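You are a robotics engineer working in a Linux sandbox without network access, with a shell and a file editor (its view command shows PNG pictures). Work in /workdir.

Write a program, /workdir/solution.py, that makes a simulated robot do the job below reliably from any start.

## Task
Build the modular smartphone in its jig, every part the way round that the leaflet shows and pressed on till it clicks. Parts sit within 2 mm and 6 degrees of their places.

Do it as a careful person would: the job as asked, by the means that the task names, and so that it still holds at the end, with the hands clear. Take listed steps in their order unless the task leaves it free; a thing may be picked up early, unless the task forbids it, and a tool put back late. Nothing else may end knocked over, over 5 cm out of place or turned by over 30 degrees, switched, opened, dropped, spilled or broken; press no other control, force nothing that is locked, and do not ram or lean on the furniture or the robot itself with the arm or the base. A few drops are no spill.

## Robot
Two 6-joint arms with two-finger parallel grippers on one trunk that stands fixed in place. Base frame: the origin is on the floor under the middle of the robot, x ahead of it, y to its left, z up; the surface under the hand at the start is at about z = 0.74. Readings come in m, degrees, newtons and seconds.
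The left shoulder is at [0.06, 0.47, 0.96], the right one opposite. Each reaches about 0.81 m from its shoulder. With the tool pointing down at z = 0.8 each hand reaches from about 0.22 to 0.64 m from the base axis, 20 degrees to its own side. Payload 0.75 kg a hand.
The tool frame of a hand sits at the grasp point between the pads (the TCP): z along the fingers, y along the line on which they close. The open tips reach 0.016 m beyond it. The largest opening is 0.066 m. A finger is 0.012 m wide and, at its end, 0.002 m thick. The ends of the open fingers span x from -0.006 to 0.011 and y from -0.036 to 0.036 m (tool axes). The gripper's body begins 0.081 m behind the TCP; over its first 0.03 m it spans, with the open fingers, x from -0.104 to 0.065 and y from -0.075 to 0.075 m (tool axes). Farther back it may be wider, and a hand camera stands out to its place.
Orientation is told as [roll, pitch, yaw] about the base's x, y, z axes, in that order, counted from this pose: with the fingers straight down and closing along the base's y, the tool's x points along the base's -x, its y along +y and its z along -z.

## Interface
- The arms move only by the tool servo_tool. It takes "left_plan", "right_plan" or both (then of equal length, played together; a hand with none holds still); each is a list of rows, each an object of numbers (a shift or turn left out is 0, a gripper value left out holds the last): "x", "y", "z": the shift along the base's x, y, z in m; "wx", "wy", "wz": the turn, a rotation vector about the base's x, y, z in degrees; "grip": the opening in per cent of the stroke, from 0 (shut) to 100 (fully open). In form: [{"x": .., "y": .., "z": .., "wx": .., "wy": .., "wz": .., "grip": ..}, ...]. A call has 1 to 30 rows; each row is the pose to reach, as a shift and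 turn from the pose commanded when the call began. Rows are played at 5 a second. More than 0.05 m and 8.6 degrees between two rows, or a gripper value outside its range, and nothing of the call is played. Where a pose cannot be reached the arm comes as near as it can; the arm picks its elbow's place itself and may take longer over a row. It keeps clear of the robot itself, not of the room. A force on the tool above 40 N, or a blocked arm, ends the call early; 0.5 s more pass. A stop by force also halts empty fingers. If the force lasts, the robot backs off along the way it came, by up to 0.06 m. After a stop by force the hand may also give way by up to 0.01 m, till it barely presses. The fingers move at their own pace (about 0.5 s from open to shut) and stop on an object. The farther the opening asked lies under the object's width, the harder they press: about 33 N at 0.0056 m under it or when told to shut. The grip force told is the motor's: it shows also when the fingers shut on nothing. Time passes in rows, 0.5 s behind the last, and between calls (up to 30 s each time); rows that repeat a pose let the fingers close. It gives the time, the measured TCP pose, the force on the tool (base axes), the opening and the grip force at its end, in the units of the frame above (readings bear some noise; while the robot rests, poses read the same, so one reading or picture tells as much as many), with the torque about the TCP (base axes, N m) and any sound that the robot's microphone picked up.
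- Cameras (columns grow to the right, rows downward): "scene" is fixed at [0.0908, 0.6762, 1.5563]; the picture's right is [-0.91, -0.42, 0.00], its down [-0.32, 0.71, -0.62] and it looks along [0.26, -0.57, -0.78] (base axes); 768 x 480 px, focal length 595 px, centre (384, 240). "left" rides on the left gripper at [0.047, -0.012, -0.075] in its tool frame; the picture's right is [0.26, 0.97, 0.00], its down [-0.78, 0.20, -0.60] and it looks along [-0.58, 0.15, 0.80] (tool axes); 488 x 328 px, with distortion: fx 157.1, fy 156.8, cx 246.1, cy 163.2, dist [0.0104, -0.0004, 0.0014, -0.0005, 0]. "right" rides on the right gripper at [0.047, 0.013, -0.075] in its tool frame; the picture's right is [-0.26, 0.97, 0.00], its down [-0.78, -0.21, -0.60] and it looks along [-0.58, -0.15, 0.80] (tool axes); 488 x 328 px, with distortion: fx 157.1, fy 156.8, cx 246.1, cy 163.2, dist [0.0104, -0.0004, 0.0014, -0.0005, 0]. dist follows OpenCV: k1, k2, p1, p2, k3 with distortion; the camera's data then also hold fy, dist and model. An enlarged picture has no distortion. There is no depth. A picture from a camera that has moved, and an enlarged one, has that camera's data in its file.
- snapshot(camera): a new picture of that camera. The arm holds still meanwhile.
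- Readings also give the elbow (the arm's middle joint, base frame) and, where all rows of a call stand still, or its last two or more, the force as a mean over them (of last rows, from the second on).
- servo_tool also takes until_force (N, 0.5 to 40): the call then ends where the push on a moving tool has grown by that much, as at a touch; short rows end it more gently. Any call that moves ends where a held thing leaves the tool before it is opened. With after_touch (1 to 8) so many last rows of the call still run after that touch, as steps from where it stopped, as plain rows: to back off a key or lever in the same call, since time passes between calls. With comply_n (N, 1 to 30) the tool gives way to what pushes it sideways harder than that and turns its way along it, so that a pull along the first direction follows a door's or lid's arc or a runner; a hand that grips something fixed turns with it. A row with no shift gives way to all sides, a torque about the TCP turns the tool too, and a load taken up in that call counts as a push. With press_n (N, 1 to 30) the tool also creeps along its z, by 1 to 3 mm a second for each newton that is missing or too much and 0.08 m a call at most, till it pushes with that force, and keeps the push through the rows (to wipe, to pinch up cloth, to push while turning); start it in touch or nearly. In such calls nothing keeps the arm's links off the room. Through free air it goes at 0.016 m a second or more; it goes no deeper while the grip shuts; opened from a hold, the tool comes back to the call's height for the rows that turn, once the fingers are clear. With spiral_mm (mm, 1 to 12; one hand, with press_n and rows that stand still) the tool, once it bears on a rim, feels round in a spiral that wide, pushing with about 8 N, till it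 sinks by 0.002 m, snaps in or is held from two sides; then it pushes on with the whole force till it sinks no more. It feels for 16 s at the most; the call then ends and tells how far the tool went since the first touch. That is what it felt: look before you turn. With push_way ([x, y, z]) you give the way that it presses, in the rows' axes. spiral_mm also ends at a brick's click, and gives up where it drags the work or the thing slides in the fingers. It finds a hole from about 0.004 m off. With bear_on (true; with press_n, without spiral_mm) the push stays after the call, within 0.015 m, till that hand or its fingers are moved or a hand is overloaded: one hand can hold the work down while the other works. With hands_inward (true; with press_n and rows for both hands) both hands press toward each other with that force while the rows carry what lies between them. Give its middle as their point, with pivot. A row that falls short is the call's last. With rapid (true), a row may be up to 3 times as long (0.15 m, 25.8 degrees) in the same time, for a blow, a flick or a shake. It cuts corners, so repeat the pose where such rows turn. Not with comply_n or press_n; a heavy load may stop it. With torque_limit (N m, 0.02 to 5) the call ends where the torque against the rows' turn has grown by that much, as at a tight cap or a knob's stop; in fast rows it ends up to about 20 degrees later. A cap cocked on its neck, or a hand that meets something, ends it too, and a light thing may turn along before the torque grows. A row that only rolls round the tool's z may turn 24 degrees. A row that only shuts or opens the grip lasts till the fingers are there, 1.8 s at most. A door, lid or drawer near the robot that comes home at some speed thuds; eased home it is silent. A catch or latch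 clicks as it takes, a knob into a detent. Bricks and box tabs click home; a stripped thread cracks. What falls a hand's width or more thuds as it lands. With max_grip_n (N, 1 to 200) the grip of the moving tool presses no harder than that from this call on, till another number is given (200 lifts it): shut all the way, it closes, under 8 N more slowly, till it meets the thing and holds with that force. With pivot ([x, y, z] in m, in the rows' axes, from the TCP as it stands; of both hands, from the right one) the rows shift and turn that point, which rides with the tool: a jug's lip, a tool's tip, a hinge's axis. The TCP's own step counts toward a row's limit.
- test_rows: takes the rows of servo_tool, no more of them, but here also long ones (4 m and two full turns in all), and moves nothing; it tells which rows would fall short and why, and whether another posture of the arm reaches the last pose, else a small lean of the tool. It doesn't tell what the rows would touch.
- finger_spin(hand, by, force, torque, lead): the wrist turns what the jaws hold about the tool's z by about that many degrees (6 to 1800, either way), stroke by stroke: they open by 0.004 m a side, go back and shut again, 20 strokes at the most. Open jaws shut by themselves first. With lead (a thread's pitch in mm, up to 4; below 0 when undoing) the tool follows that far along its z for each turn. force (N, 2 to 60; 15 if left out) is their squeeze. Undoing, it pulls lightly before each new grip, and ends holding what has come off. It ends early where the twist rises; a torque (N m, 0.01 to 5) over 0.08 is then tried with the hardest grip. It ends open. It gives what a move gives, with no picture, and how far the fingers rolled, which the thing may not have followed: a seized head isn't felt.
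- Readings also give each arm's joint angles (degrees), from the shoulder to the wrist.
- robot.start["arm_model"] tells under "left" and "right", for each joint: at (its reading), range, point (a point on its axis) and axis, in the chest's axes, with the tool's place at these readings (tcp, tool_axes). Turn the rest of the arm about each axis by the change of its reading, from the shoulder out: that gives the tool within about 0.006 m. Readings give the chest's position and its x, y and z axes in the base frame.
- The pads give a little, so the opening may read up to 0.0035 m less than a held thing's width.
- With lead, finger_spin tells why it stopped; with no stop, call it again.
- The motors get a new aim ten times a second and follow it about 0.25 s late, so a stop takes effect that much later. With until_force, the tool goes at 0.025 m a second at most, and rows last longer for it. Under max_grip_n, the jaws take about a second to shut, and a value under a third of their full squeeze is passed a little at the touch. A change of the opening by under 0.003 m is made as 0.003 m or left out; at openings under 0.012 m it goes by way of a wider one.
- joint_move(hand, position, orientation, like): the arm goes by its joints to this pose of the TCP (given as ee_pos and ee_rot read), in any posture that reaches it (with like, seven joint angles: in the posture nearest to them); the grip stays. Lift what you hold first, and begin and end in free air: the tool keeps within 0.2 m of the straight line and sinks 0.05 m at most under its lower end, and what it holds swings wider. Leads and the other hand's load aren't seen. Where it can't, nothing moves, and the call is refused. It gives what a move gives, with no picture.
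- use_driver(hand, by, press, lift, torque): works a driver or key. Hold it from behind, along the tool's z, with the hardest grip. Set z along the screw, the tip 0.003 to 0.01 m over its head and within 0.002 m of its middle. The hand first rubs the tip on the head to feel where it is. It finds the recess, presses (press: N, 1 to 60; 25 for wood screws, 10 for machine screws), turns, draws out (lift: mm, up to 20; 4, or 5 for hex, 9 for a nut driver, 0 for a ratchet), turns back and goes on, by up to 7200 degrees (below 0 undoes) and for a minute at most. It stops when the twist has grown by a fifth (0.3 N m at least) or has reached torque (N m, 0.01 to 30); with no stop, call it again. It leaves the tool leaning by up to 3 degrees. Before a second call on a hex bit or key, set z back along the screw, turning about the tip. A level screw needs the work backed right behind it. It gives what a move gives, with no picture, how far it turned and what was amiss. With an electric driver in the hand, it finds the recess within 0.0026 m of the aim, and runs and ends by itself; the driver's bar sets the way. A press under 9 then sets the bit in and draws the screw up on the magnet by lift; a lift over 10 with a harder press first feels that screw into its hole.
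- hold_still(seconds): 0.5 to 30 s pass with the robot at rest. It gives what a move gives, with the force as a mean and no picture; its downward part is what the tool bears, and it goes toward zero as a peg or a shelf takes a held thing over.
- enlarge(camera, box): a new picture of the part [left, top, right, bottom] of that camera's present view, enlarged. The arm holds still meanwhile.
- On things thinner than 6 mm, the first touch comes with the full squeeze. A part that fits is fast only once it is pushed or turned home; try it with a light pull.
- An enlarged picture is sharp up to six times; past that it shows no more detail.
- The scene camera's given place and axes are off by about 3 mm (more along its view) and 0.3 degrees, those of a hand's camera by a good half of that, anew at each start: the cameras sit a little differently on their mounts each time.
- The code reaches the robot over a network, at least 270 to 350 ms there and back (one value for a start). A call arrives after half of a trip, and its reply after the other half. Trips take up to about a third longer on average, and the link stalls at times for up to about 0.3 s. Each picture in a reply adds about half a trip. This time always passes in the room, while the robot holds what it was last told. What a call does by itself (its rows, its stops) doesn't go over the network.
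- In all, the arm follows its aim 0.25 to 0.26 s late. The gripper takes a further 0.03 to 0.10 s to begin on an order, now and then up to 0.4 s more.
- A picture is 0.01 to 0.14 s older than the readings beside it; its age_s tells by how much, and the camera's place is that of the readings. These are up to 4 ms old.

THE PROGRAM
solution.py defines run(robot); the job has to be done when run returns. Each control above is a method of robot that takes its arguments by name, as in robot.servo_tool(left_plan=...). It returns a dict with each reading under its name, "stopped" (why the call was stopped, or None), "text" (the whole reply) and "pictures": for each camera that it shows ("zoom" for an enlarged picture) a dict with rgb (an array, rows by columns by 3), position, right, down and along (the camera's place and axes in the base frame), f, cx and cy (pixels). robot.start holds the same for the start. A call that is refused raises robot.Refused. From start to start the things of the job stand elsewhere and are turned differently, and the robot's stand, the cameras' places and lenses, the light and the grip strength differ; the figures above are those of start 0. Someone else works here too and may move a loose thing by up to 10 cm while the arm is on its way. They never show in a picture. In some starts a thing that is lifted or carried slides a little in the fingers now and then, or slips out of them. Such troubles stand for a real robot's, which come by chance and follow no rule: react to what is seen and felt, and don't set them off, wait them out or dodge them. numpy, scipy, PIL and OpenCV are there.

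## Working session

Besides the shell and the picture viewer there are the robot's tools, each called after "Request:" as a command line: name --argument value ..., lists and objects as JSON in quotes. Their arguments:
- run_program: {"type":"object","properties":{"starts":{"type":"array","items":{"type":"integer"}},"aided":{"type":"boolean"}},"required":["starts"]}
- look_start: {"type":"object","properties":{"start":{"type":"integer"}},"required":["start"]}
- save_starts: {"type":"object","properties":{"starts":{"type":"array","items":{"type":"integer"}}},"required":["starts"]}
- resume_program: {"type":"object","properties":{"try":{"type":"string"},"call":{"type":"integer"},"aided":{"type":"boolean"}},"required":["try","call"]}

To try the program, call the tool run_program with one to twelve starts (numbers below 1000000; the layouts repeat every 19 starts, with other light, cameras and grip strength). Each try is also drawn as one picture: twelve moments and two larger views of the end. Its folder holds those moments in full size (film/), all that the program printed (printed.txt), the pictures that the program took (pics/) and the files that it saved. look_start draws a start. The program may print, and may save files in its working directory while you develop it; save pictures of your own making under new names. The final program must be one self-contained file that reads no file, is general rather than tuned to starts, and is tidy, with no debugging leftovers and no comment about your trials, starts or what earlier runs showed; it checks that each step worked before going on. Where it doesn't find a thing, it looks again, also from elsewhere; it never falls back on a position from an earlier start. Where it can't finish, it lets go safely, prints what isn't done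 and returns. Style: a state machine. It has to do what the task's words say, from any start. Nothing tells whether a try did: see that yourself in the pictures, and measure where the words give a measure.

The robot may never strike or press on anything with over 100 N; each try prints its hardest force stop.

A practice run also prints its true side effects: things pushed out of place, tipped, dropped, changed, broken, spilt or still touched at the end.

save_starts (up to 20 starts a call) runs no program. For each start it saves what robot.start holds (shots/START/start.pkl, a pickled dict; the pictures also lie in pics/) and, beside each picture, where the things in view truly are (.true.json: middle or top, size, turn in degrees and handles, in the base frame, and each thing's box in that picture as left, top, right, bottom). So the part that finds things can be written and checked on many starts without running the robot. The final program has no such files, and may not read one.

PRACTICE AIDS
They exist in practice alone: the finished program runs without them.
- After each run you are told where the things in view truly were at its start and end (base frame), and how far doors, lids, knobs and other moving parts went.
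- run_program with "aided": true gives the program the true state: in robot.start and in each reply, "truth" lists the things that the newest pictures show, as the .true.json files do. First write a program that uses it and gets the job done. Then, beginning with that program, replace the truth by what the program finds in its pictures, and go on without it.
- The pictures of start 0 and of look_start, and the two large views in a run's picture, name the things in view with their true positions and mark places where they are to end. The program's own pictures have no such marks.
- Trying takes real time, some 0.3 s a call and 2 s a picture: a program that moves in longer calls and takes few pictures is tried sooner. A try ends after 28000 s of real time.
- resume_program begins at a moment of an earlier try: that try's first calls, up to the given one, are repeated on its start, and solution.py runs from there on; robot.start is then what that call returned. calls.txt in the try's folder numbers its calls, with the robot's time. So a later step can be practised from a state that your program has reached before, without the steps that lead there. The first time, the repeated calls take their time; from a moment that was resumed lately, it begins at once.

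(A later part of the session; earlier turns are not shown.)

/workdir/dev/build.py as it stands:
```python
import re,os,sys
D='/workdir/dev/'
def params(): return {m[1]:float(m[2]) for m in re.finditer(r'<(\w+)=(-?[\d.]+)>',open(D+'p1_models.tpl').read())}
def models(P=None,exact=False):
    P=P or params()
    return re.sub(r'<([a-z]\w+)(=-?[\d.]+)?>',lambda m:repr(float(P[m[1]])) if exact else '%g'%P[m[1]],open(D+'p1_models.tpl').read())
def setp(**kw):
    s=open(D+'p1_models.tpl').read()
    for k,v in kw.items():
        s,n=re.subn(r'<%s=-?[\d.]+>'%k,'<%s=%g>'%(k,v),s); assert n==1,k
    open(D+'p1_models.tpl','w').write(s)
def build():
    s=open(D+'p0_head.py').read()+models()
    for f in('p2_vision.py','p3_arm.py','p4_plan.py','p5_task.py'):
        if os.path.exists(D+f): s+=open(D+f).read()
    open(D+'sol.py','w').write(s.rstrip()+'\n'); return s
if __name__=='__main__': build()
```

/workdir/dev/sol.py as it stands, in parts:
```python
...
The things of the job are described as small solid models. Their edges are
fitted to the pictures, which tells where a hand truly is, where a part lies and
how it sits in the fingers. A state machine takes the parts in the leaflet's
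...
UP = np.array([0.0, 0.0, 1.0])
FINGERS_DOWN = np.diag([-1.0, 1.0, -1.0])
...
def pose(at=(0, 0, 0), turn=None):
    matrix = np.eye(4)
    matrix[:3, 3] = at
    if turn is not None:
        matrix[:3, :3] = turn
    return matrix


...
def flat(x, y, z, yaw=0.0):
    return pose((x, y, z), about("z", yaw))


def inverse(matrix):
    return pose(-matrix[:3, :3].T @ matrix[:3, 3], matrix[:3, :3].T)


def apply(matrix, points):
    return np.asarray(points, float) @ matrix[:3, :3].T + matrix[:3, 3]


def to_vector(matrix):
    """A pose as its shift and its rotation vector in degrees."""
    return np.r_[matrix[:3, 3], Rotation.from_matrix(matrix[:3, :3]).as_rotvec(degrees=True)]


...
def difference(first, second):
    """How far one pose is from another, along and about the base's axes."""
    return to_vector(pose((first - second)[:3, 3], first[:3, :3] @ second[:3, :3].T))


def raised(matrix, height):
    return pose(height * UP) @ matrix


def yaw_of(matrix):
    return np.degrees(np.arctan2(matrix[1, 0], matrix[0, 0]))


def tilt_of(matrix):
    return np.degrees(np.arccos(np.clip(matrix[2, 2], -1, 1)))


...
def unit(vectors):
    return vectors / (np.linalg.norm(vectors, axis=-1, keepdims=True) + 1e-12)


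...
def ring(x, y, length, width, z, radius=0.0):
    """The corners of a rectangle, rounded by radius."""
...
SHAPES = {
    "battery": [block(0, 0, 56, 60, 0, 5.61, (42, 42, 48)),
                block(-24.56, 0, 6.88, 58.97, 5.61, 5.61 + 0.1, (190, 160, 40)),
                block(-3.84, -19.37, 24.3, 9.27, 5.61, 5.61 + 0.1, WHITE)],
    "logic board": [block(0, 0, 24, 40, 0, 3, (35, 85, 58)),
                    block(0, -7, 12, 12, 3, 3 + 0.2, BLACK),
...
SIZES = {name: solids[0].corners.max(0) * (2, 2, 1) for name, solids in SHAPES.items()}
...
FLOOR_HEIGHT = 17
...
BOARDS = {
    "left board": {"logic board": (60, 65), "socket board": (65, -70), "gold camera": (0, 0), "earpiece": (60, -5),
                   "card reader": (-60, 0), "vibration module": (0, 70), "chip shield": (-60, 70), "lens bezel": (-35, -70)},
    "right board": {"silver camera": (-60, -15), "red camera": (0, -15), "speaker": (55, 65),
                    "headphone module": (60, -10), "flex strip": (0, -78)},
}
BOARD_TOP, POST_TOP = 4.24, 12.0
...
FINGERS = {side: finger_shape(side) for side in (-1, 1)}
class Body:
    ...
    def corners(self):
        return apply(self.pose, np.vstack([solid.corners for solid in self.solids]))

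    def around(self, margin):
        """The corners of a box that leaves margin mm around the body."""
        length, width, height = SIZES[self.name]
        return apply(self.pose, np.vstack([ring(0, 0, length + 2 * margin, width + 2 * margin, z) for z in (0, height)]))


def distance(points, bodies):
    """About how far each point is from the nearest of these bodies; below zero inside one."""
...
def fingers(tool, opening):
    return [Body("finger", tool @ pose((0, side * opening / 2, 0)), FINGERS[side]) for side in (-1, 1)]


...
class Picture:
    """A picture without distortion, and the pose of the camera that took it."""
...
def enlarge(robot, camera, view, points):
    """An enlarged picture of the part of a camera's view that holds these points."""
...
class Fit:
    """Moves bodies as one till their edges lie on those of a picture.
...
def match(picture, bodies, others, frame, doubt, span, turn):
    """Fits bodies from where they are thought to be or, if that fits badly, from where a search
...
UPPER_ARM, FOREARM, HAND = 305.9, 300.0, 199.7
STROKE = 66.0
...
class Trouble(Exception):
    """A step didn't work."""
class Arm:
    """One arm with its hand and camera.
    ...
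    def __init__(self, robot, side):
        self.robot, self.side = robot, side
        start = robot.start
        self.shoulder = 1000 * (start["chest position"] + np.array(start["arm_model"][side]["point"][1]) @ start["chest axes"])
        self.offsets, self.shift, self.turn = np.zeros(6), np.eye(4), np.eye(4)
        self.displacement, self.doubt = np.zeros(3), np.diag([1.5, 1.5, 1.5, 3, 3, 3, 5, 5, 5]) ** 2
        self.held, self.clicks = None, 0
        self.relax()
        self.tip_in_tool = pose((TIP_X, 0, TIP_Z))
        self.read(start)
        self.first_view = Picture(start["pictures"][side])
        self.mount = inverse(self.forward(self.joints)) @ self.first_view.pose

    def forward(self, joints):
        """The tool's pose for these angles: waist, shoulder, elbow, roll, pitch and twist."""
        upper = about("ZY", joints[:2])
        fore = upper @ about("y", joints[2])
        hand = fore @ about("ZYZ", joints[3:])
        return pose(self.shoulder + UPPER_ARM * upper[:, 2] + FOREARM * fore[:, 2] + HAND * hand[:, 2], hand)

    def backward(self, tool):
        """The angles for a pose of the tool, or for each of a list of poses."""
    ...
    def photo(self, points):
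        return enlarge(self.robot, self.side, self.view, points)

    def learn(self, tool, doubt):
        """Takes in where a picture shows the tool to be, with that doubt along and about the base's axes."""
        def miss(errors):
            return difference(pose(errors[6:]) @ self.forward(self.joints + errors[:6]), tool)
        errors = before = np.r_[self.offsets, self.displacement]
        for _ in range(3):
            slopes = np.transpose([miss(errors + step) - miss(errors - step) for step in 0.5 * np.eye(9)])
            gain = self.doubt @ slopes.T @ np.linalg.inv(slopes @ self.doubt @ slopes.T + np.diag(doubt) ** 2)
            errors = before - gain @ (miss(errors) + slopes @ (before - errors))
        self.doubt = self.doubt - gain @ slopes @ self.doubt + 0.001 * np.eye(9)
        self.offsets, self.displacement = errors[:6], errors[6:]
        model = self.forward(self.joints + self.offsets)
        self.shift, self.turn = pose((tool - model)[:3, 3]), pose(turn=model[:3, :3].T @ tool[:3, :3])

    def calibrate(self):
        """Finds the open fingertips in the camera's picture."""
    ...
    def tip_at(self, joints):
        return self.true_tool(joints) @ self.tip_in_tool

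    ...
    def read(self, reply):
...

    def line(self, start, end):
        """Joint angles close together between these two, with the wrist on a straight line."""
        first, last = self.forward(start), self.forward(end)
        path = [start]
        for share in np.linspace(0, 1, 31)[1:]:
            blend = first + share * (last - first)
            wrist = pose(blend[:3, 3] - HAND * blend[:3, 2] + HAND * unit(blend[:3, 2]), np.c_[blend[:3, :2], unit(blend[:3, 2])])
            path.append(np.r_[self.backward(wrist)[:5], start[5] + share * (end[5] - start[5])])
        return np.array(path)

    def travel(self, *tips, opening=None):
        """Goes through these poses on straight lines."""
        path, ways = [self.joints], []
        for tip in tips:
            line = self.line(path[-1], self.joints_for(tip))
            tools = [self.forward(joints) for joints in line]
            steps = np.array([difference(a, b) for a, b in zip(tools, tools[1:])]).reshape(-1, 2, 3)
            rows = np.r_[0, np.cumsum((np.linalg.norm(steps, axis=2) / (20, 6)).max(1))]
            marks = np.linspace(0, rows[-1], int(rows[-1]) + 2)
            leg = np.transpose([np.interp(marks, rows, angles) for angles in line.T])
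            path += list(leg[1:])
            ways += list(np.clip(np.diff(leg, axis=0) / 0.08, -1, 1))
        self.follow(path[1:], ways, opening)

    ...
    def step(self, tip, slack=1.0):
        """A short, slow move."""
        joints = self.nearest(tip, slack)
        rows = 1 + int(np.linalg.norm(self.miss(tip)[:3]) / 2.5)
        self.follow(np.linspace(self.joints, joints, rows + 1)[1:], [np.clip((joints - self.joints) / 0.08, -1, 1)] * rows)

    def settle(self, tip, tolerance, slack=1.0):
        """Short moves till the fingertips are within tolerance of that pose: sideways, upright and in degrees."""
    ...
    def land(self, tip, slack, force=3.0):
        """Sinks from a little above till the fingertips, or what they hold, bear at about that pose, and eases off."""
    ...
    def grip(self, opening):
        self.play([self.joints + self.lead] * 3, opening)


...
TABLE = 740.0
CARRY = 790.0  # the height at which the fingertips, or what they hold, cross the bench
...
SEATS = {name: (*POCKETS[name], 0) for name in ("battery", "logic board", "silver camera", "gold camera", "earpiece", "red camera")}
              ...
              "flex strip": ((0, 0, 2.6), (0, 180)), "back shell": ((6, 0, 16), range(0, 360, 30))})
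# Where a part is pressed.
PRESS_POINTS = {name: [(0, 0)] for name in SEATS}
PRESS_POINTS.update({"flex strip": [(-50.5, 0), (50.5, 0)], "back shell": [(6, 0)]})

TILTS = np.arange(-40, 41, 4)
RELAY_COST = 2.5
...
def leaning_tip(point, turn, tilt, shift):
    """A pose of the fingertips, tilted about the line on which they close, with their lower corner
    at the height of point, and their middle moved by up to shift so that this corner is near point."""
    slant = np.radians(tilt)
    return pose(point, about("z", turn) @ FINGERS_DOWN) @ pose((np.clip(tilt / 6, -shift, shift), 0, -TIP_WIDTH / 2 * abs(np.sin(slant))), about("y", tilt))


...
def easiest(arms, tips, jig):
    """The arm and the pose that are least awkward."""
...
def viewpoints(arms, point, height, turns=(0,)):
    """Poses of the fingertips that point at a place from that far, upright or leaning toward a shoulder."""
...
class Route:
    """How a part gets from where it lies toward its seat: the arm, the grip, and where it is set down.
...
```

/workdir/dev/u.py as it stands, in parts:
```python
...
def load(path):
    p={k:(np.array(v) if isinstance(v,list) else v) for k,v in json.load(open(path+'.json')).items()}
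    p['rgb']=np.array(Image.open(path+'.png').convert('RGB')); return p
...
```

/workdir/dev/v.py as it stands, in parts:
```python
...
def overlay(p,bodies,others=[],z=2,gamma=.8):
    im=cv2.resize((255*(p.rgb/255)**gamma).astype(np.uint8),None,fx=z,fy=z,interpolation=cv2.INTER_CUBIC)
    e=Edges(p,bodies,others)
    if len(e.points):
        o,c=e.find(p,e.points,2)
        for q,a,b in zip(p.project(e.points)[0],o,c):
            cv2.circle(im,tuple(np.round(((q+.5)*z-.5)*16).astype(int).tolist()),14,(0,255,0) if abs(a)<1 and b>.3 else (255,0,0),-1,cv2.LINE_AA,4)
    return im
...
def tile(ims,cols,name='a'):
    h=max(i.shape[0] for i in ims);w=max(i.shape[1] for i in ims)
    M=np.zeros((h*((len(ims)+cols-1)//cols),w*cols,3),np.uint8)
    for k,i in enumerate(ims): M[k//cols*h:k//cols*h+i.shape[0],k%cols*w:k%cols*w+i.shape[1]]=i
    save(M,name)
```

View /workdir/start0/pics/000_scene.png

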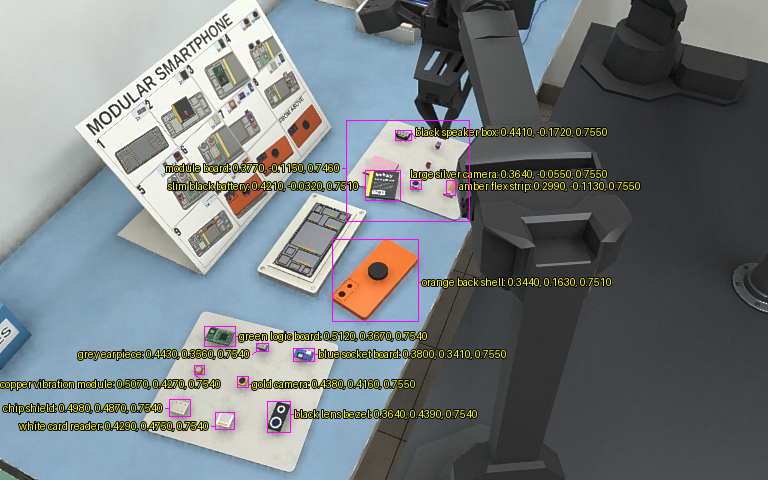

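View /workdir/tmp/leaflet.png

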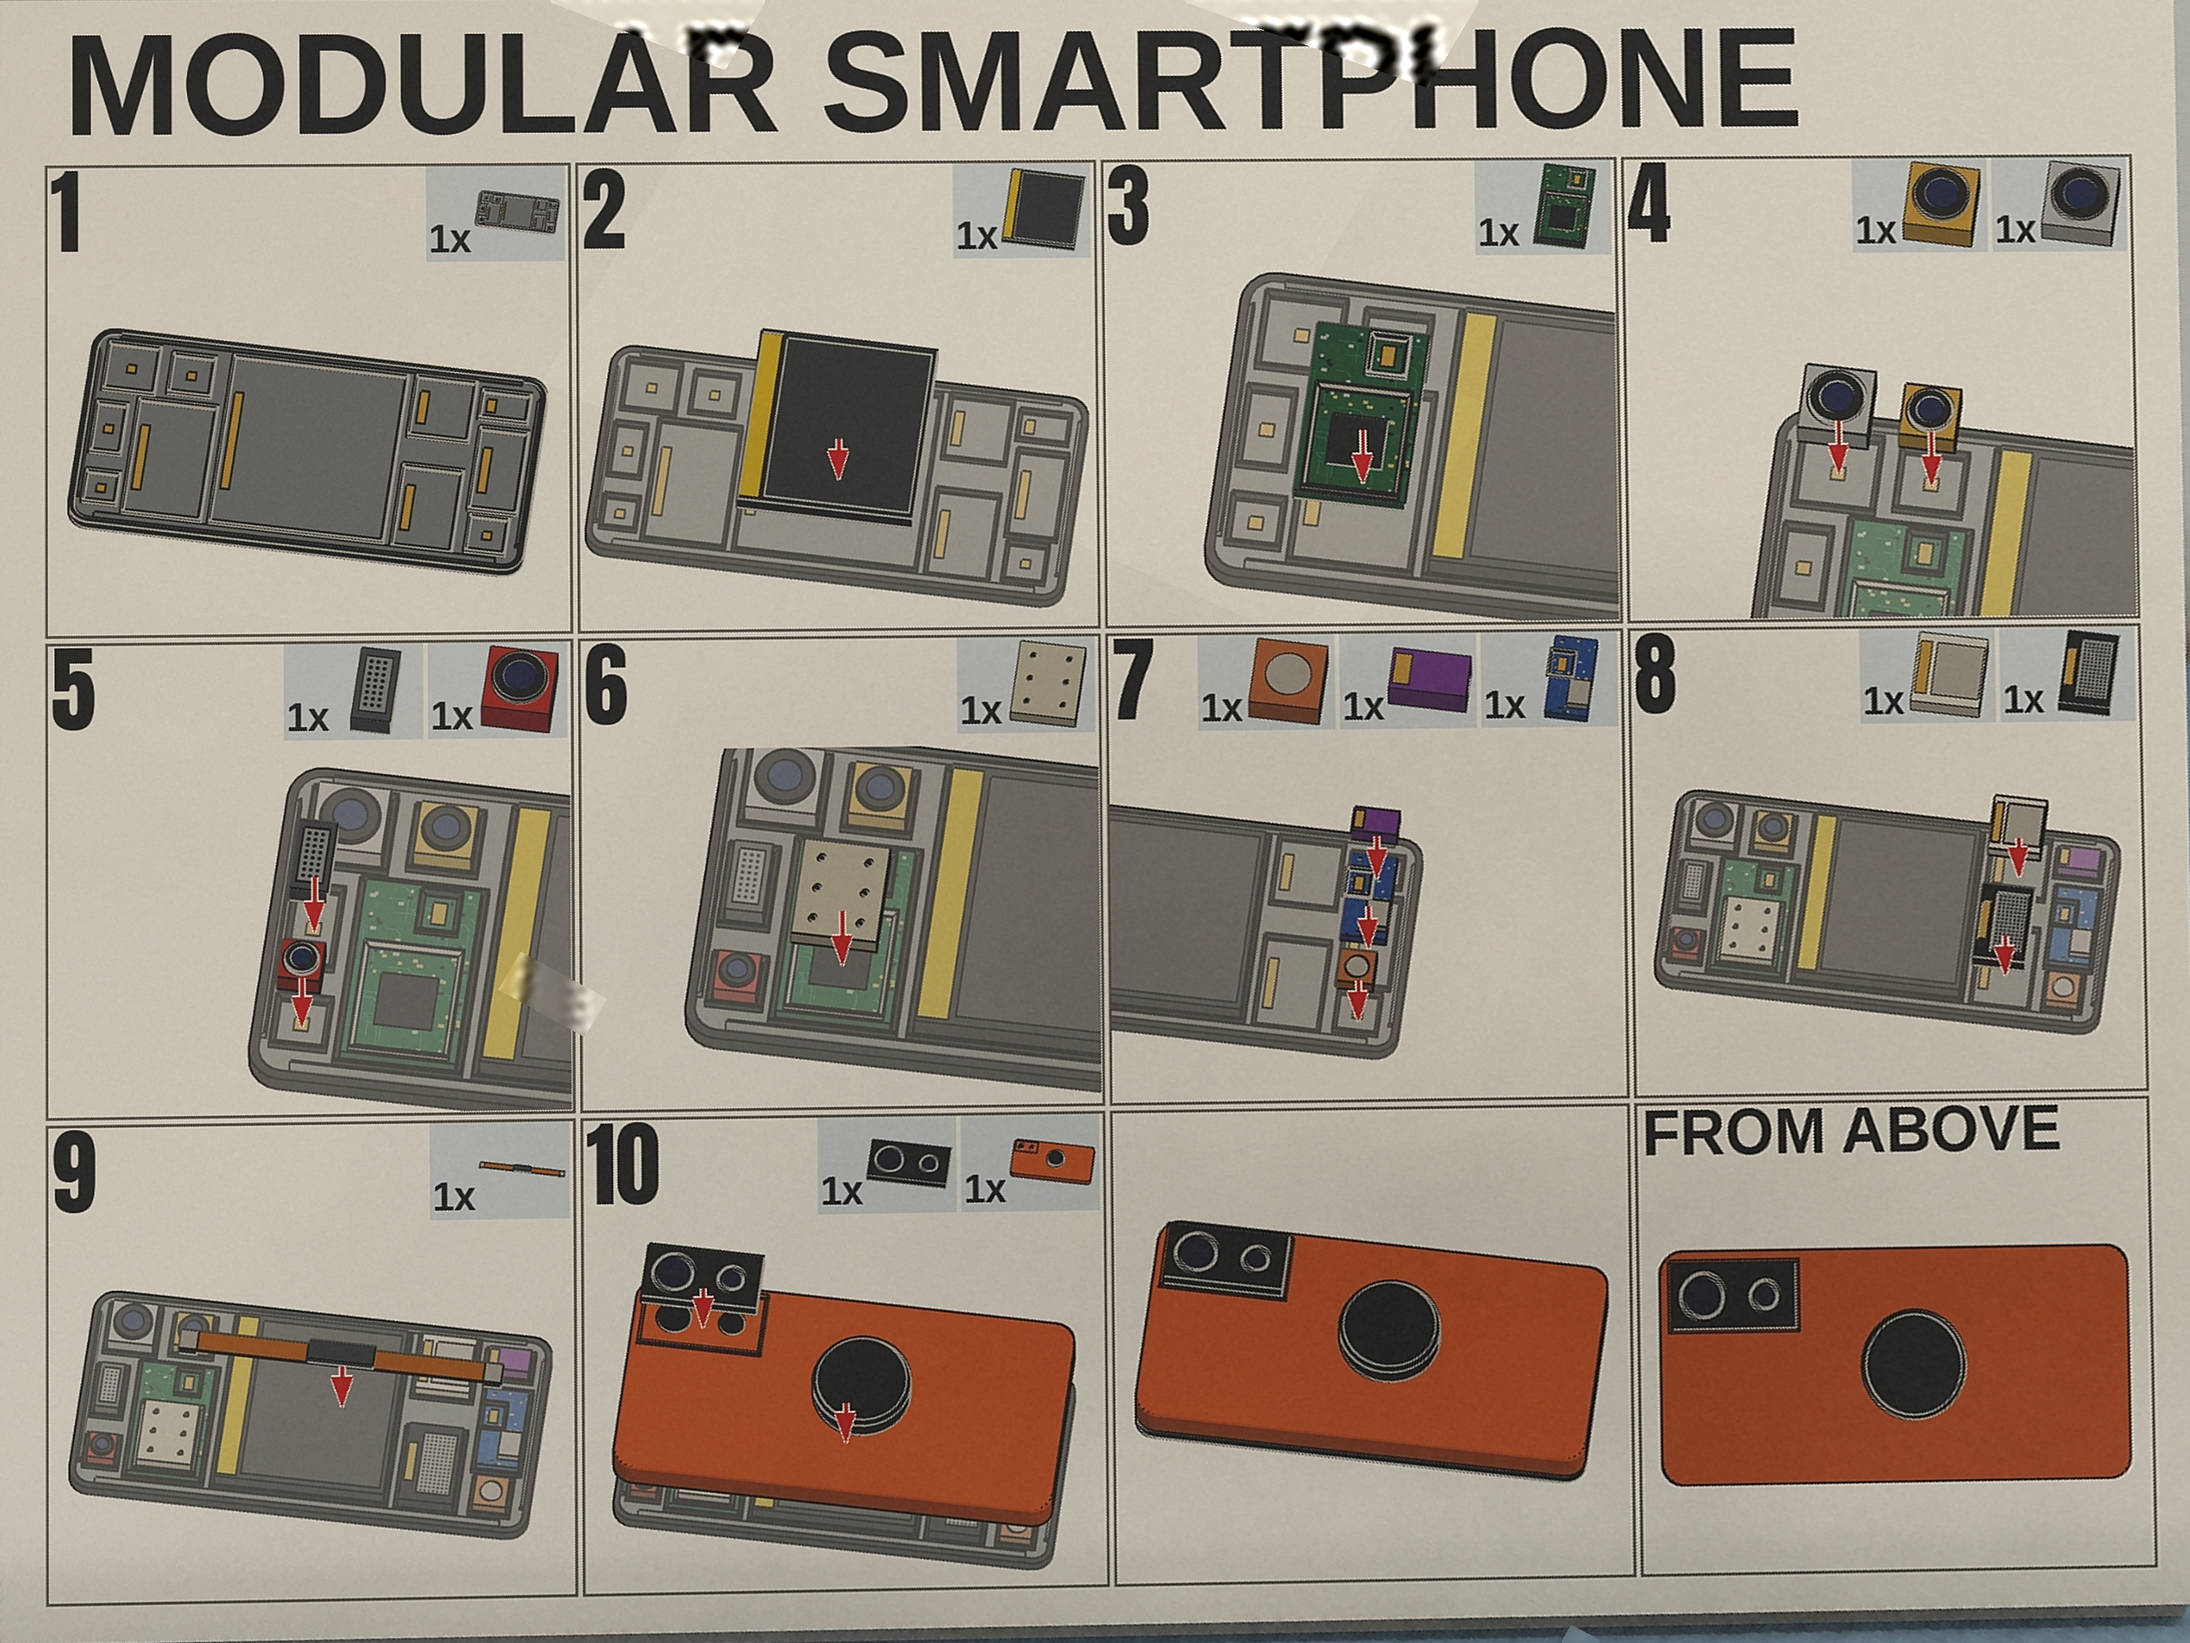

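```bash
cd /workdir && python - <<'EOF'
import re
s=open('dev/p3_arm.py').read()
old=s[s.index("    def line(self, start, end):"):s.index("    def travel(self")]
new='''    def lowest(self, tip):
        """The height of the fingertips at that pose, or of the lowest corner of what they hold."""
        return apply(tip, self.held.corners() if self.held else np.zeros((1, 3)))[:, 2].min()

    def line(self, start, end):
        """Joint angles close together between these two. The wrist keeps over a straight line,
        and rises where the turning hand would dip."""
        first, last = self.forward(start), self.forward(end)
        heights = [self.lowest(self.tip_at(joints)) for joints in (start, end)]
        path = [start]
        for share in np.linspace(0, 1, 31)[1:]:
            blend = first + share * (last - first)
            tool = pose(blend[:3, 3] - HAND * blend[:3, 2] + HAND * unit(blend[:3, 2]), np.c_[blend[:3, :2], unit(blend[:3, 2])])
            joints = np.r_[self.backward(tool)[:5], start[5] + share * (end[5] - start[5])]
            dip = np.interp(share, (0, 1), heights) - self.lowest(self.tip_at(joints))
            path.append(self.backward(raised(self.forward(joints), max(dip, 0))))
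        return np.array(path)

'''
s=s.replace(old,new)
s=s.replace("        self.held, self.clicks = None, 0\n","        self.held, self.clicks, self.oriented = None, 0, False\n")
s=s.replace("        self.offsets, self.displacement = errors[:6], errors[6:]\n","        self.offsets, self.displacement, self.oriented = errors[:6], errors[6:], True\n")
open('dev/p3_arm.py','w').write(s)
EOF
cat > dev/p5_task.py <<'EOF'


# ------------------------------------------------------------------- bench

LANDMARKS = ("jig", *BOARDS)
MIDDLE, EXTENT = np.array([400.0, 0.0, 0.0]), 620  # the part of the bench that the arms can get at
# Places for the left hand that are out of the way; those for the right one lie opposite.
PARKING = ((300, 440, 980), (280, 130, 1050), (330, 700, 980))

# How far things may be off along and about their axes.
LYING_FLAT = (10, 10, 0.01, 0.01, 0.01, 4)
LYING_ANYHOW = (8, 8, 4, 10, 10, 8)
AS_LEFT = (2, 2, 0.5, 1, 1, 3)


def moved(bodies, motion):
    return [body.moved(motion @ body.pose) for body in bodies]


def square(point, half):
    return ring(*point[:2], 2 * half, 2 * half, point[2])


def gap(part, place):
    """How far the corners of a part are from where they are to be, seen from above."""
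    return np.abs(apply(inverse(place), part.around(0)[:4]) - part.moved(np.eye(4)).around(0)[:4])[:, :2].max()


def identify(picture, bodies, others, doubt):
    """Fits bodies that were found by their outline in each way round, and returns the best fit."""
    fits, frame = [], bodies[0].pose
    for yaw in (0, 180, 90, 270):
        fit = Fit(picture, bodies, others, frame, doubt, (24, 12, 6, 3, 2), frame @ flat(0, 0, 0, yaw) @ inverse(frame))
        fits.append(fit)
    return max(fits, key=lambda fit: fit.score)


class Bench:
    """What is known of the things on the bench, and the looks and moves that keep it up to date."""

    def __init__(self, robot):
        self.robot = robot
        self.arms = [Arm(robot, side) for side in ("left", "right")]
        self.things = {}
        self.bases = {}  # the landmark on which a part sits in its proper place

    @property
    def jig(self):
        return self.things["jig"].pose

    def group(self, name):
        return [self.things[name]] + [self.things[part] for part, base in self.bases.items() if base == name]

    def besides(self, bodies):
        return [body for body in self.things.values() if body.name not in [other.name for other in bodies]]

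    def cross(self, arm, tip, opening=None):
        """Takes a hand to a pose, over the top of everything on the bench."""
        ends = [raised(end, CARRY - arm.lowest(end)) for end in (arm.tip, tip) if arm.lowest(end) < CARRY - 1]
        near = np.all(np.abs(arm.miss(tip)) < (10, 10, 99, 10, 10, 10))
        arm.travel(*([] if near else ends), tip, opening=opening)

    def park(self, arm, place=PARKING[0]):
        tip = pose(place * np.array([1, np.sign(arm.shoulder[1]), 1]), FINGERS_DOWN)
        if np.linalg.norm(arm.miss(tip)[:3]) > 40:
            self.cross(arm, tip)

    def go(self, arm, tip, opening=None):
        """Takes a hand to a pose, with the other one out of its way."""
        self.park(self.arms[arm is self.arms[0]])
        self.cross(arm, tip, opening)

    def overlook(self, names):
        """Looks for these things with the scene camera, with the arms now here, now there. Tells whether all were found."""
        missing = list(names)
        for place in PARKING:
            for arm in self.arms:
                self.park(arm, place)
            view = Picture(self.robot.snapshot(camera="scene")["pictures"]["scene"])
            missing = [name for name in missing if not self.spot(view, name)]
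            if not missing:
                break
        return not missing

    def spot(self, view, name):
        """Looks for one thing in a picture of the scene camera."""
        at = pose(MIDDLE + (TABLE + FLOOR_HEIGHT * (name == "jig")) * UP)
        bodies = [Body(name, at)] + [Body(part, at @ pose((x, y, POST_TOP))) for part, (x, y) in BOARDS.get(name, {}).items()]
        others = self.besides(bodies)
        grain = np.clip(SIZES[name][1] / 28, 1, 3)
        for _, motion in search(view, bodies, others if name in LANDMARKS else [], at[:3, 3], EXTENT, range(0, 360, 6), grain, 3):
            guess = moved(bodies, motion)
            picture = enlarge(self.robot, "scene", view, guess[0].around(20))
            fit = identify(picture, guess, others, LYING_FLAT if name in LANDMARKS else LYING_ANYHOW)
            if fit.score > 0.55:
                self.things.update({body.name: body for body in moved(guess, fit.motion)})
                self.bases.update({body.name: name for body in bodies[1:]})
                return True
        return False

    def orient(self, arm):
        """Learns from two looks at the jig where an arm truly is."""
        for height, turns in ((90, (0,)), (60, (-60, 60))):
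            self.go(*easiest([arm], viewpoints([arm], self.jig[:3, 3], height, turns), self.jig), STROKE)
            if not arm.oriented and not arm.calibrate():
                raise Trouble("the fingertips aren't seen")
            self.take_bearings(arm, "jig")

    def take_bearings(self, arm, name=None):
        """Learns from a picture of a landmark, the nearest one if none is named, where a hand truly is."""
        tip = arm.tip
        name = name or min(LANDMARKS, key=lambda name: distance(tip[:3, 3], [self.things[name]]))
        group = self.group(name)
        others = arm.bodies() + self.besides(group + arm.bodies())
        below = np.r_[tip[:2, 3], TABLE + POST_TOP]
        picture = arm.photo(square(below, 70 + distance(below, group[:1])) if tip[2, 3] < CARRY else group[0].around(30))
        doubt = (5, 5, 5, 1, 1, 1) if arm.oriented else (15, 15, 15, 5, 5, 5)
        fit = match(picture, group, others, pose(tip[:3, 3]), doubt, 25 if arm.oriented else 70, 8)
        if fit.score < 0.45:
            raise Trouble(f"the {name} isn't seen")
        seen = inverse(fit.motion) @ tip
        miss = difference(tip, seen)
        if name != "jig" and (np.hypot(*miss[:2]) > 6 or abs(miss[5]) > 1.5):
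            slide = flat(*tip[:2, 3], 0, miss[5]) @ flat(*-seen[:2, 3], 0)
            for body in group:
                body.pose = slide @ body.pose
            seen = slide @ seen
        arm.learn(seen @ inverse(arm.tip_in_tool), (1.5, 1.5, 1, 0.3, 0.3, 0.4))

    def locate(self, arm, part, doubt):
        """Fits a part near the place where it is thought to lie. Tells whether it is there."""
        picture = arm.photo(part.around(6))
        fit = match(picture, [part], arm.bodies() + self.besides([part]), part.pose, doubt, 8, 12)
        if fit.score > 0.5:
            part.pose = fit.motion @ part.pose
        return fit.score > 0.5

    def check_hold(self, arm):
        """Measures how the part sits in the fingers."""
        *hand, part = arm.bodies()
        fit = match(arm.photo(part.around(5)), [part], hand + self.besides([part]), arm.tip, (1.5, 1.5, 0.5, 2, 3, 2), 6, 8)
        if fit.score < 0.45:
            raise Trouble("the part isn't seen in the fingers")
        arm.held.pose = inverse(arm.tip) @ fit.motion @ part.pose

    def seek(self, part):
        """Looks for a part with the hands' cameras, where it was last seen and around."""
        x, y, z = part.pose[:3, 3]
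        for dx, dy in ((0, 0), (0, 80), (0, -80), (-80, 0), (60, 0)):
            point = np.array([x + dx, y + dy, TABLE + POST_TOP])
            arm, tip = easiest(self.arms, viewpoints(self.arms, point, 50, (-30, 0, 30)), self.jig)
            self.go(arm, tip, STROKE)
            self.take_bearings(arm)
            half = np.hypot(*SIZES[part.name][:2]) / 2
            guess, others = part.moved(flat(*point, yaw_of(part.pose))), arm.bodies() + self.besides([part])
            picture = arm.photo(square(point, 60 + half))
            for _, motion in search(picture, [guess], arm.bodies(), point, 60, range(0, 360, 10), max(0.7, half / 30), 3):
                candidate = guess.moved(motion @ guess.pose)
                fit = identify(arm.photo(candidate.around(8)), [candidate], others, LYING_ANYHOW)
                if fit.score > 0.6:
                    part.pose = fit.motion @ candidate.pose
                    return True
        return False


# ----------------------------------------------------------- state machine

RESTING_HEIGHT = 1.2  # a part lies that far above its seat till it is pressed
PUSHES = (12, 20, 28, 34, 38)
TROUBLES_ALLOWED = 8


class Assembly:
    """The state machine. Each state is a method that returns the next one."""

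    def __init__(self, robot):
        self.bench = Bench(robot)
        self.to_do = list(SEATS)
        self.arm = self.route = None
        self.troubles = self.picks = self.clicks = 0

    @property
    def part(self):
        return self.bench.things[self.to_do[0]]

    @property
    def seat(self):
        return self.bench.jig @ pose(SEATS[self.to_do[0]])

    def run(self):
        state = self.survey
        while state:
            try:
                state = state()
            except Trouble as trouble:
                print(f"{self.to_do[0]}: {trouble}")
                self.troubles += 1
                state = self.recover if self.troubles <= TROUBLES_ALLOWED else self.finish

    def survey(self):
        bench = self.bench
        if not bench.overlook([*LANDMARKS, "back shell", "battery"]):
            raise Trouble("not everything is seen")
        for arm in bench.arms:
            bench.orient(arm)
        return self.plan

    def plan(self):
        bench = self.bench
        self.route = Route(self.part, self.seat, bench.besides([self.part]), bench.arms, bench.jig, self.picks < 4)
        self.arm = self.route.arm
        return self.pick

    def pick(self):
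        bench, arm, part, route = self.bench, self.arm, self.part, self.route
        planned = part.pose
        doubt = AS_LEFT if part.name in bench.bases else LYING_ANYHOW
        bench.go(arm, raised(part.pose @ route.grip, 30), route.width + 9)
        bench.take_bearings(arm)
        if not bench.locate(arm, part, doubt):
            return self.find
        if np.abs(difference(part.pose, planned)).max() > 8:
            return self.plan
        arm.settle(raised(part.pose @ route.grip, 10), (1.5, 1.5, 1.2))
        if not bench.locate(arm, part, doubt):
            return self.find
        arm.settle(part.pose @ route.grip, (1, 0.6, 1))
        bench.bases.pop(part.name, None)
        self.picks += 1
        arm.grip(route.width - 6)
        if abs(arm.opening + 1.2 - route.width) > 2:
            raise Trouble("the fingers didn't close on the part")
        arm.held = part.moved(inverse(arm.tip) @ part.pose)
        arm.step(raised(arm.tip, 12))
        bench.check_hold(arm)
        return self.set_down

    def set_down(self):
        bench, arm, goal = self.bench, self.arm, self.route.goal

        def above(height):
            return raised(goal @ inverse(arm.held.pose), height)

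        def measure():
            bench.take_bearings(arm)
            bench.check_hold(arm)

        def in_place():
            return gap(arm.bodies()[-1], goal) < (0.8 if self.route.last else 3)

        bench.go(arm, above(24))
        measure()
        arm.settle(above(8), (1.5, 1.5, 0.8))
        measure()
        for _ in range(10):
            arm.land(above(RESTING_HEIGHT * self.route.last), 0.7)
            if in_place():
                measure()
                if in_place():
                    return self.release
            arm.step(above(5))
        raise Trouble("the part doesn't come down in its place")

    def release(self):
        arm = self.arm
        self.part.pose = arm.bodies()[-1].pose
        arm.held = None
        arm.grip(self.route.width + 4)
        arm.step(raised(arm.tip, 12))
        return self.inspect

    def inspect(self):
        bench, arm, part = self.bench, self.arm, self.part
        arm.travel(raised(arm.tip, 8), opening=max(arm.opening, 35))
        bench.take_bearings(arm)
        if not bench.locate(arm, part, (1.5, 1.5, 1, 3, 3, 3)):
            return self.find
        if gap(part, self.seat) > 1.5:
            return self.plan
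        return self.advance if sum(arm.clicks for arm in bench.arms) > self.clicks else self.press

    def press(self):
        bench, part = self.bench, self.part
        for point in PRESS_POINTS[part.name]:
            tips = [leaning_tip(np.add(point, RESTING_HEIGHT * UP), turn, tilt, 5) for turn in range(0, 360, 30) for tilt in TILTS]
            arm, tip = easiest(bench.arms, self.seat @ np.array(tips), bench.jig)
            self.arm = arm
            bench.go(arm, raised(tip, 16), 0)
            bench.take_bearings(arm)
            arm.settle(raised(tip, 6), (1.5, 1.5, 1.5))
            for _ in range(8):
                arm.land(tip, 1.5)
                if np.abs(arm.miss(tip)[:2]).max() < 1.2:
                    arm.press(PUSHES)
                    break
                arm.step(raised(tip, 4))
            arm.step(raised(arm.tip, 12))
        if sum(arm.clicks for arm in bench.arms) == self.clicks:
            raise Trouble("no click")
        return self.inspect

    def advance(self):
        self.part.pose = self.seat
        self.bench.bases[self.part.name] = "jig"
        print(f"{self.to_do.pop(0)}: clicked into its seat")
        self.troubles, self.picks, self.clicks = 0, 0, sum(arm.clicks for arm in self.bench.arms)
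        return self.plan if self.to_do else self.finish

    def find(self):
        self.bench.bases.pop(self.part.name, None)
        if not self.bench.seek(self.part) and not self.bench.overlook([self.part.name]):
            raise Trouble("the part isn't found")
        return self.plan

    def recover(self):
        return None

    def finish(self):
        for arm in self.bench.arms:
            self.bench.park(arm)
        if self.to_do:
            print("Not done: " + ", ".join(self.to_do))


def run(robot):
    Assembly(robot).run()
EOF
python - <<'EOF'
s=open('/workdir/dev/p4_plan.py').read()
old=s[s.index("# Where a part is pressed."):s.index("TILTS =")]
new='''# Where a part is pressed.
PRESS_POINTS = {name: [(0, 0, SHAPES[name][-1].corners[:, 2].max())] for name in SEATS}
PRESS_POINTS.update({"flex strip": [(-50.5, 0, 2.8), (50.5, 0, 2.8)], "back shell": [(6, 0, 21)]})

'''
open('/workdir/dev/p4_plan.py','w').write(s.replace(old,new))
EOF
cat > dev/dbg.py <<'EOF'
"""development harness: logs calls, fits and states"""
import sys; sys.path.insert(0,'/workdir/dev')
import numpy as np, pickle, os, time, cv2, traceback, functools
np.set_printoptions(precision=2,suppress=True,linewidth=200)
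class Logged:
    def __init__(s,robot): s._r=robot; s.start=robot.start; s.Refused=robot.Refused; s.log=[]; s.n=0; s.last=robot.start; s.truth=None
    def __getattr__(s,name):
        f=getattr(s._r,name)
        def call(**k):
            s.n+=1; r=f(**k)
            s.log.append((s.n,name,k,{a:b for a,b in r.items() if a not in('pictures',)}))
            if 'time' in r: s.last=r
            if r.get('truth'): s.truth=r['truth']
            extra=[l for l in r['text'].split('\n') if l.startswith(('heard','stopped','Stopped'))]
            if extra or r.get('stopped'): say('   !!',s.n,r.get('stopped'),extra)
            return r
        return call
FITS=[]; PICS=[]; LOG=sys.stdout
def say(*a): print(*a,file=LOG,flush=True)
def patch(sol,robot):
    init=sol.Fit.__init__
    def new(self,picture,bodies,others,frame,doubt,reaches,start=np.eye(4)):
        init(self,picture,bodies,others,frame,doubt,reaches,start)
        if not PICS or PICS[-1][0] is not picture.rgb:
            if PICS: PICS[-1][0]=None
            PICS.append([picture.rgb,cv2.imencode('.png',picture.rgb.astype(np.uint8))[1]])
        lite=lambda B:[(x.name,x.pose,x.solids is sol.FINGERS[1]) for x in B]
        FITS.append(dict(n=robot.n,pic=len(PICS)-1,cam=(picture.f,picture.centre,picture.pose),bodies=lite(bodies),others=lite(others),frame=frame,doubt=doubt,reaches=reaches,start=start,motion=self.motion,score=self.score,found=self.found))
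        say('      fit#%d @%d'%(len(FITS)-1,robot.n),bodies[0].name,'%.2f'%self.score,sol.to_vector(sol.inverse(frame)@self.motion@frame))
    sol.Fit.__init__=new
    def wrap(cls,name,after):
        f=getattr(cls,name)
        @functools.wraps(f)
        def g(self,*a,**k):
            n=robot.n
            try: return f(self,*a,**k)
            finally: after(self,name,robot.n-n,*a)
        setattr(cls,name,g)
    def moved(arm,name,calls,*a):
        tips=[x for x in a if isinstance(x,np.ndarray) and x.shape==(4,4)]
        say('    %s %s @%d (%d)'%(arm.side[0].upper(),name,robot.n,calls),arm.miss(tips[-1]) if tips else arm.tip[:3,3],'Fz %.1f open %.1f'%(arm.force[2],arm.opening))
    for n in('travel','settle','land','press','grip'): wrap(sol.Arm,n,moved)
    def state(name):
        f=getattr(sol.Assembly,name)
        @functools.wraps(f)
        def g(self):
            say('== %s %s @%d t=%.0f'%(name,self.to_do[:1],robot.n,robot.last['time']))
            try: r=f(self)
            except sol.Trouble as t: say('   TROUBLE',t); raise
            if name=='plan': say('   route',self.arm.side,'tilt %.0f'%(180-sol.tilt_of(self.route.grip)),'width',self.route.width,'cost %.1f'%self.route.cost,'seat' if self.route.last else self.route.goal[:3,3],'from',self.part.pose[:3,3],'yaw %.0f tilt %.0f'%(sol.yaw_of(self.part.pose),sol.tilt_of(self.part.pose)))
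            if name=='inspect': say('   in seat',sol.to_vector(sol.inverse(self.seat)@self.part.pose))
            return r
        setattr(sol.Assembly,name,g)
    for n,f in list(vars(sol.Assembly).items()):
        if callable(f) and f.__code__.co_argcount==1 and not n.startswith('_') and n not in('run',): state(n)
def harness(robot,sol,body):
    global LOG
    LOG=open('log.txt','w')
    r=Logged(robot); patch(sol,r)
    try: body(r)
    finally:
        LOG.flush()
        pickle.dump((robot.start,r.log),open('log.pkl','wb')); pickle.dump((FITS,[p[1] for p in PICS]),open('fits.pkl','wb'))
EOF
cat > tmp/fv.py <<'EOF'
# usage: fv.py run cols zoom fitnumbers...   (run = glob prefix, e.g. 021 or 021_start3); 'r' suffix = raw picture
import sys; sys.path.insert(0,'/workdir/dev')
from v import *
def fits(run): return pickle.load(open(glob.glob(f'/workdir/runs/{run}*/fits.pkl')[0],'rb'))
def bodies(l): return [Body(n,T,FINGERS[1 if f else -1] if n=='finger' else None) for n,T,f in l]
def view(FF,i):
    F=FF[0][i]; p=Picture.__new__(Picture); p.rgb=cv2.imdecode(FF[1][F['pic']],1).astype(np.float32); p.size=np.array(p.rgb.shape[1::-1]); p.f,p.centre,p.pose=F['cam']
    return F,p,bodies(F['bodies']),bodies(F['others'])
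if __name__=='__main__':
    FF=fits(sys.argv[1]); ims=[]
    for i in sys.argv[4:]:
        F,p,b,o=view(FF,int(i.rstrip('r'))); z=float(sys.argv[3])*488/p.size[0]
        im=overlay(p,[x.moved(F['motion']@x.pose) for x in b],o,z=z) if i[-1]!='r' else cv2.resize((255*(p.rgb/255)**.7).astype(np.uint8),None,fx=z,fy=z,interpolation=cv2.INTER_CUBIC)
        cv2.putText(im,'%s @%d %.2f'%(i,F['n'],F['score']),(4,16),0,.55,(255,0,255),2); ims.append(im)
    tile(ims,int(sys.argv[2]))
EOF
cat > solution.py <<'EOF'
import sys; sys.path.insert(0,'/workdir/dev')
import dbg, sol, pickle
from sol import *
def run(robot): dbg.harness(robot,sol,body)
def body(robot):
    A=Assembly(robot)
    try: A.survey()
    except Trouble as t: print('trouble',t)
    pickle.dump({n:b.pose for n,b in A.bench.things.items()},open('things.pkl','wb'))
    for a in A.bench.arms: dbg.say(a.side,a.offsets,a.displacement,to_vector(a.shift),to_vector(a.turn))
EOF
python dev/build.py && python - <<'EOF'
import sys; sys.path.insert(0,'/workdir/dev')
from v import *
LL=pickle.load(open('tmp/layouts.pkl','rb'))
class R: start=pickle.load(open('shots/0/start.pkl','rb'))
arms=[Arm(R,'left'),Arm(R,'right')]
for s in LL:
    jig=LL[s]['jig']; row=[]
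    for a in arms:
        for h,t in ((90,(0,)),(60,(-60,60))):
            try: _,tip=easiest([a],viewpoints([a],jig[:3,3],h,t),jig); row.append('%d'%(180-tilt_of(tip)))
            except Trouble: row.append('XX')
    sc=pickle.load(open(f'shots/{s}/start.pkl','rb'))['pictures']['scene']
    print(s,jig[:2,3].round(),row,np.round(sc['position'],2),'bat',LL[s]['battery'][:3,3].round(),'%.0f %.0f'%(yaw_of(LL[s]['battery']),tilt_of(LL[s]['battery'])),'shell',LL[s]['back shell'][:2,3].round(),'%.0f'%yaw_of(LL[s]['back shell']))
print({k:v for k,v in PRESS_POINTS.items()})
EOF
```

```text
0 [473. 140.] ['0', '0', '29', '34'] [0.09 0.68 1.56] bat [421. -32. 740.] -166 0 shell [344. 163.] -102
1 [473. 240.] ['0', '0', '49', 'XX'] [-0.05  0.99  1.13] bat [ 397. -167.  740.] 169 0 shell [322. 262.] -83
2 [373. 240.] ['0', '0', '39', '44'] [-0.08 -0.28  1.45] bat [403.  24. 740.] -23 0 shell [237. 221.] 112
3 [423. 140.] ['0', '0', '24', '29'] [0.11 0.81 1.44] bat [ 300. -275.  740.] -71 0 shell [300. 146.] -73
4 [473. 190.] ['0', '0', '39', '44'] [0.15 0.79 1.5 ] bat [578. 306. 740.] -172 0 shell [327. 182.] -112
5 [423. 240.] ['0', '0', '44', '49'] [0.09 0.79 1.5 ] bat [ 485. -179.  740.] -124 0 shell [250. 267.] -92
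6 [423.  40.] ['0', '0', '9', '9'] [ 0.05 -0.7   1.23] bat [ 505. -199.  740.] 11 0 shell [321.  24.] -82
7 [473.  40.] ['4', '4', '14', '14'] [-0.03 -0.38  1.54] bat [ 541. -216.  740.] 72 0 shell [360.  62.] -94
8 [523.  40.] ['14', '14', '24', '24'] [0.12 0.55 1.52] bat [ 577. -361.  740.] 75 0 shell [376.  34.] -111
9 [423. 140.] ['0', '0', '24', '29'] [0.21 0.81 1.48] bat [497.   1. 745.] 34 0 shell [307. 144.] -102
10 [423. 240.] ['0', '0', '44', '49'] [ 0.33 -0.68  1.1 ] bat [ 293. -106.  740.] 101 0 shell [270. 251.] -94
11 [473. 190.] ['0', '0', '39', '44'] [0.15 0.39 1.73] bat [ 387. -200.  740.] -70 0 shell [322. 235.] -109
12 [423. 140.] ['0', '0', '24', '29'] [0.03 0.75 1.45] bat [605. -91. 740.] 28 0 shell [287. 134.] -95
13 [423.  40.] ['0', '0', '9', '9'] [0.13 0.88 1.11] bat [ 277. -368.  740.] 93 0 shell [267.  33.] -103
14 [473.  90.] ['0', '0', '24', '24'] [0.18 0.13 1.76] bat [ 500. -155.  740.] 58 0 shell [346.  61.] -99
15 [373. 140.] ['0', '0', '19', '24'] [-0.09  0.75  1.87] bat [ 409. -233.  740.] 116 0 shell [235. 110.] -110
16 [473. 240.] ['0', '0', '49', 'XX'] [0.06 0.88 1.39] bat [ 581. -128.  740.] -115 0 shell [311. 228.] -103
17 [423.  90.] ['0', '0', '19', '19'] [0.21 0.8  1.34] bat [ 468. -167.  752.] 68 0 shell [266.  56.] 106
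18 [373. 240.] ['0', '0', '39', '44'] [0.08 0.21 1.79] bat [551. -51. 740.] -120 0 shell [224. 236.] 76
{'battery': [(0, 0, np.float64(5.71))], 'logic board': [(0, 0, np.float64(3.2))], 'silver camera': [(0, 0, np.float64(6.08))], 'gold camera': [(0, 0, np.float64(5.8))], 'earpiece': [(0, 0, np.float64(4.43))], 'red camera': [(0, 0, np.float64(5.4399999999999995))], 'chip shield': [(0, 0, np.float64(3.71))], 'vibration module': [(0, 0, np.float64(4.109999999999999))], 'headphone module': [(0, 0, np.float64(5.1))], 'socket board': [(0, 0, np.float64(3.2))], 'card reader': [(0, 0, np.float64(4.17))], 'speaker': [(0, 0, np.float64(4.72))], 'flex strip': [(-50.5, 0, 2.8), (50.5, 0, 2.8)], 'back shell': [(6, 0, 21)], 'lens bezel': [(0, 0, np.float64(4.03))]}
```

```bash
cd /workdir && sed -i 's/for height, turns in ((90, (0,)), (60, (-60, 60))):/for height, turns in ((110, (0,)), (90, (-60, 60))):/' dev/p5_task.py && python dev/build.py
```

```text
(no output)
```

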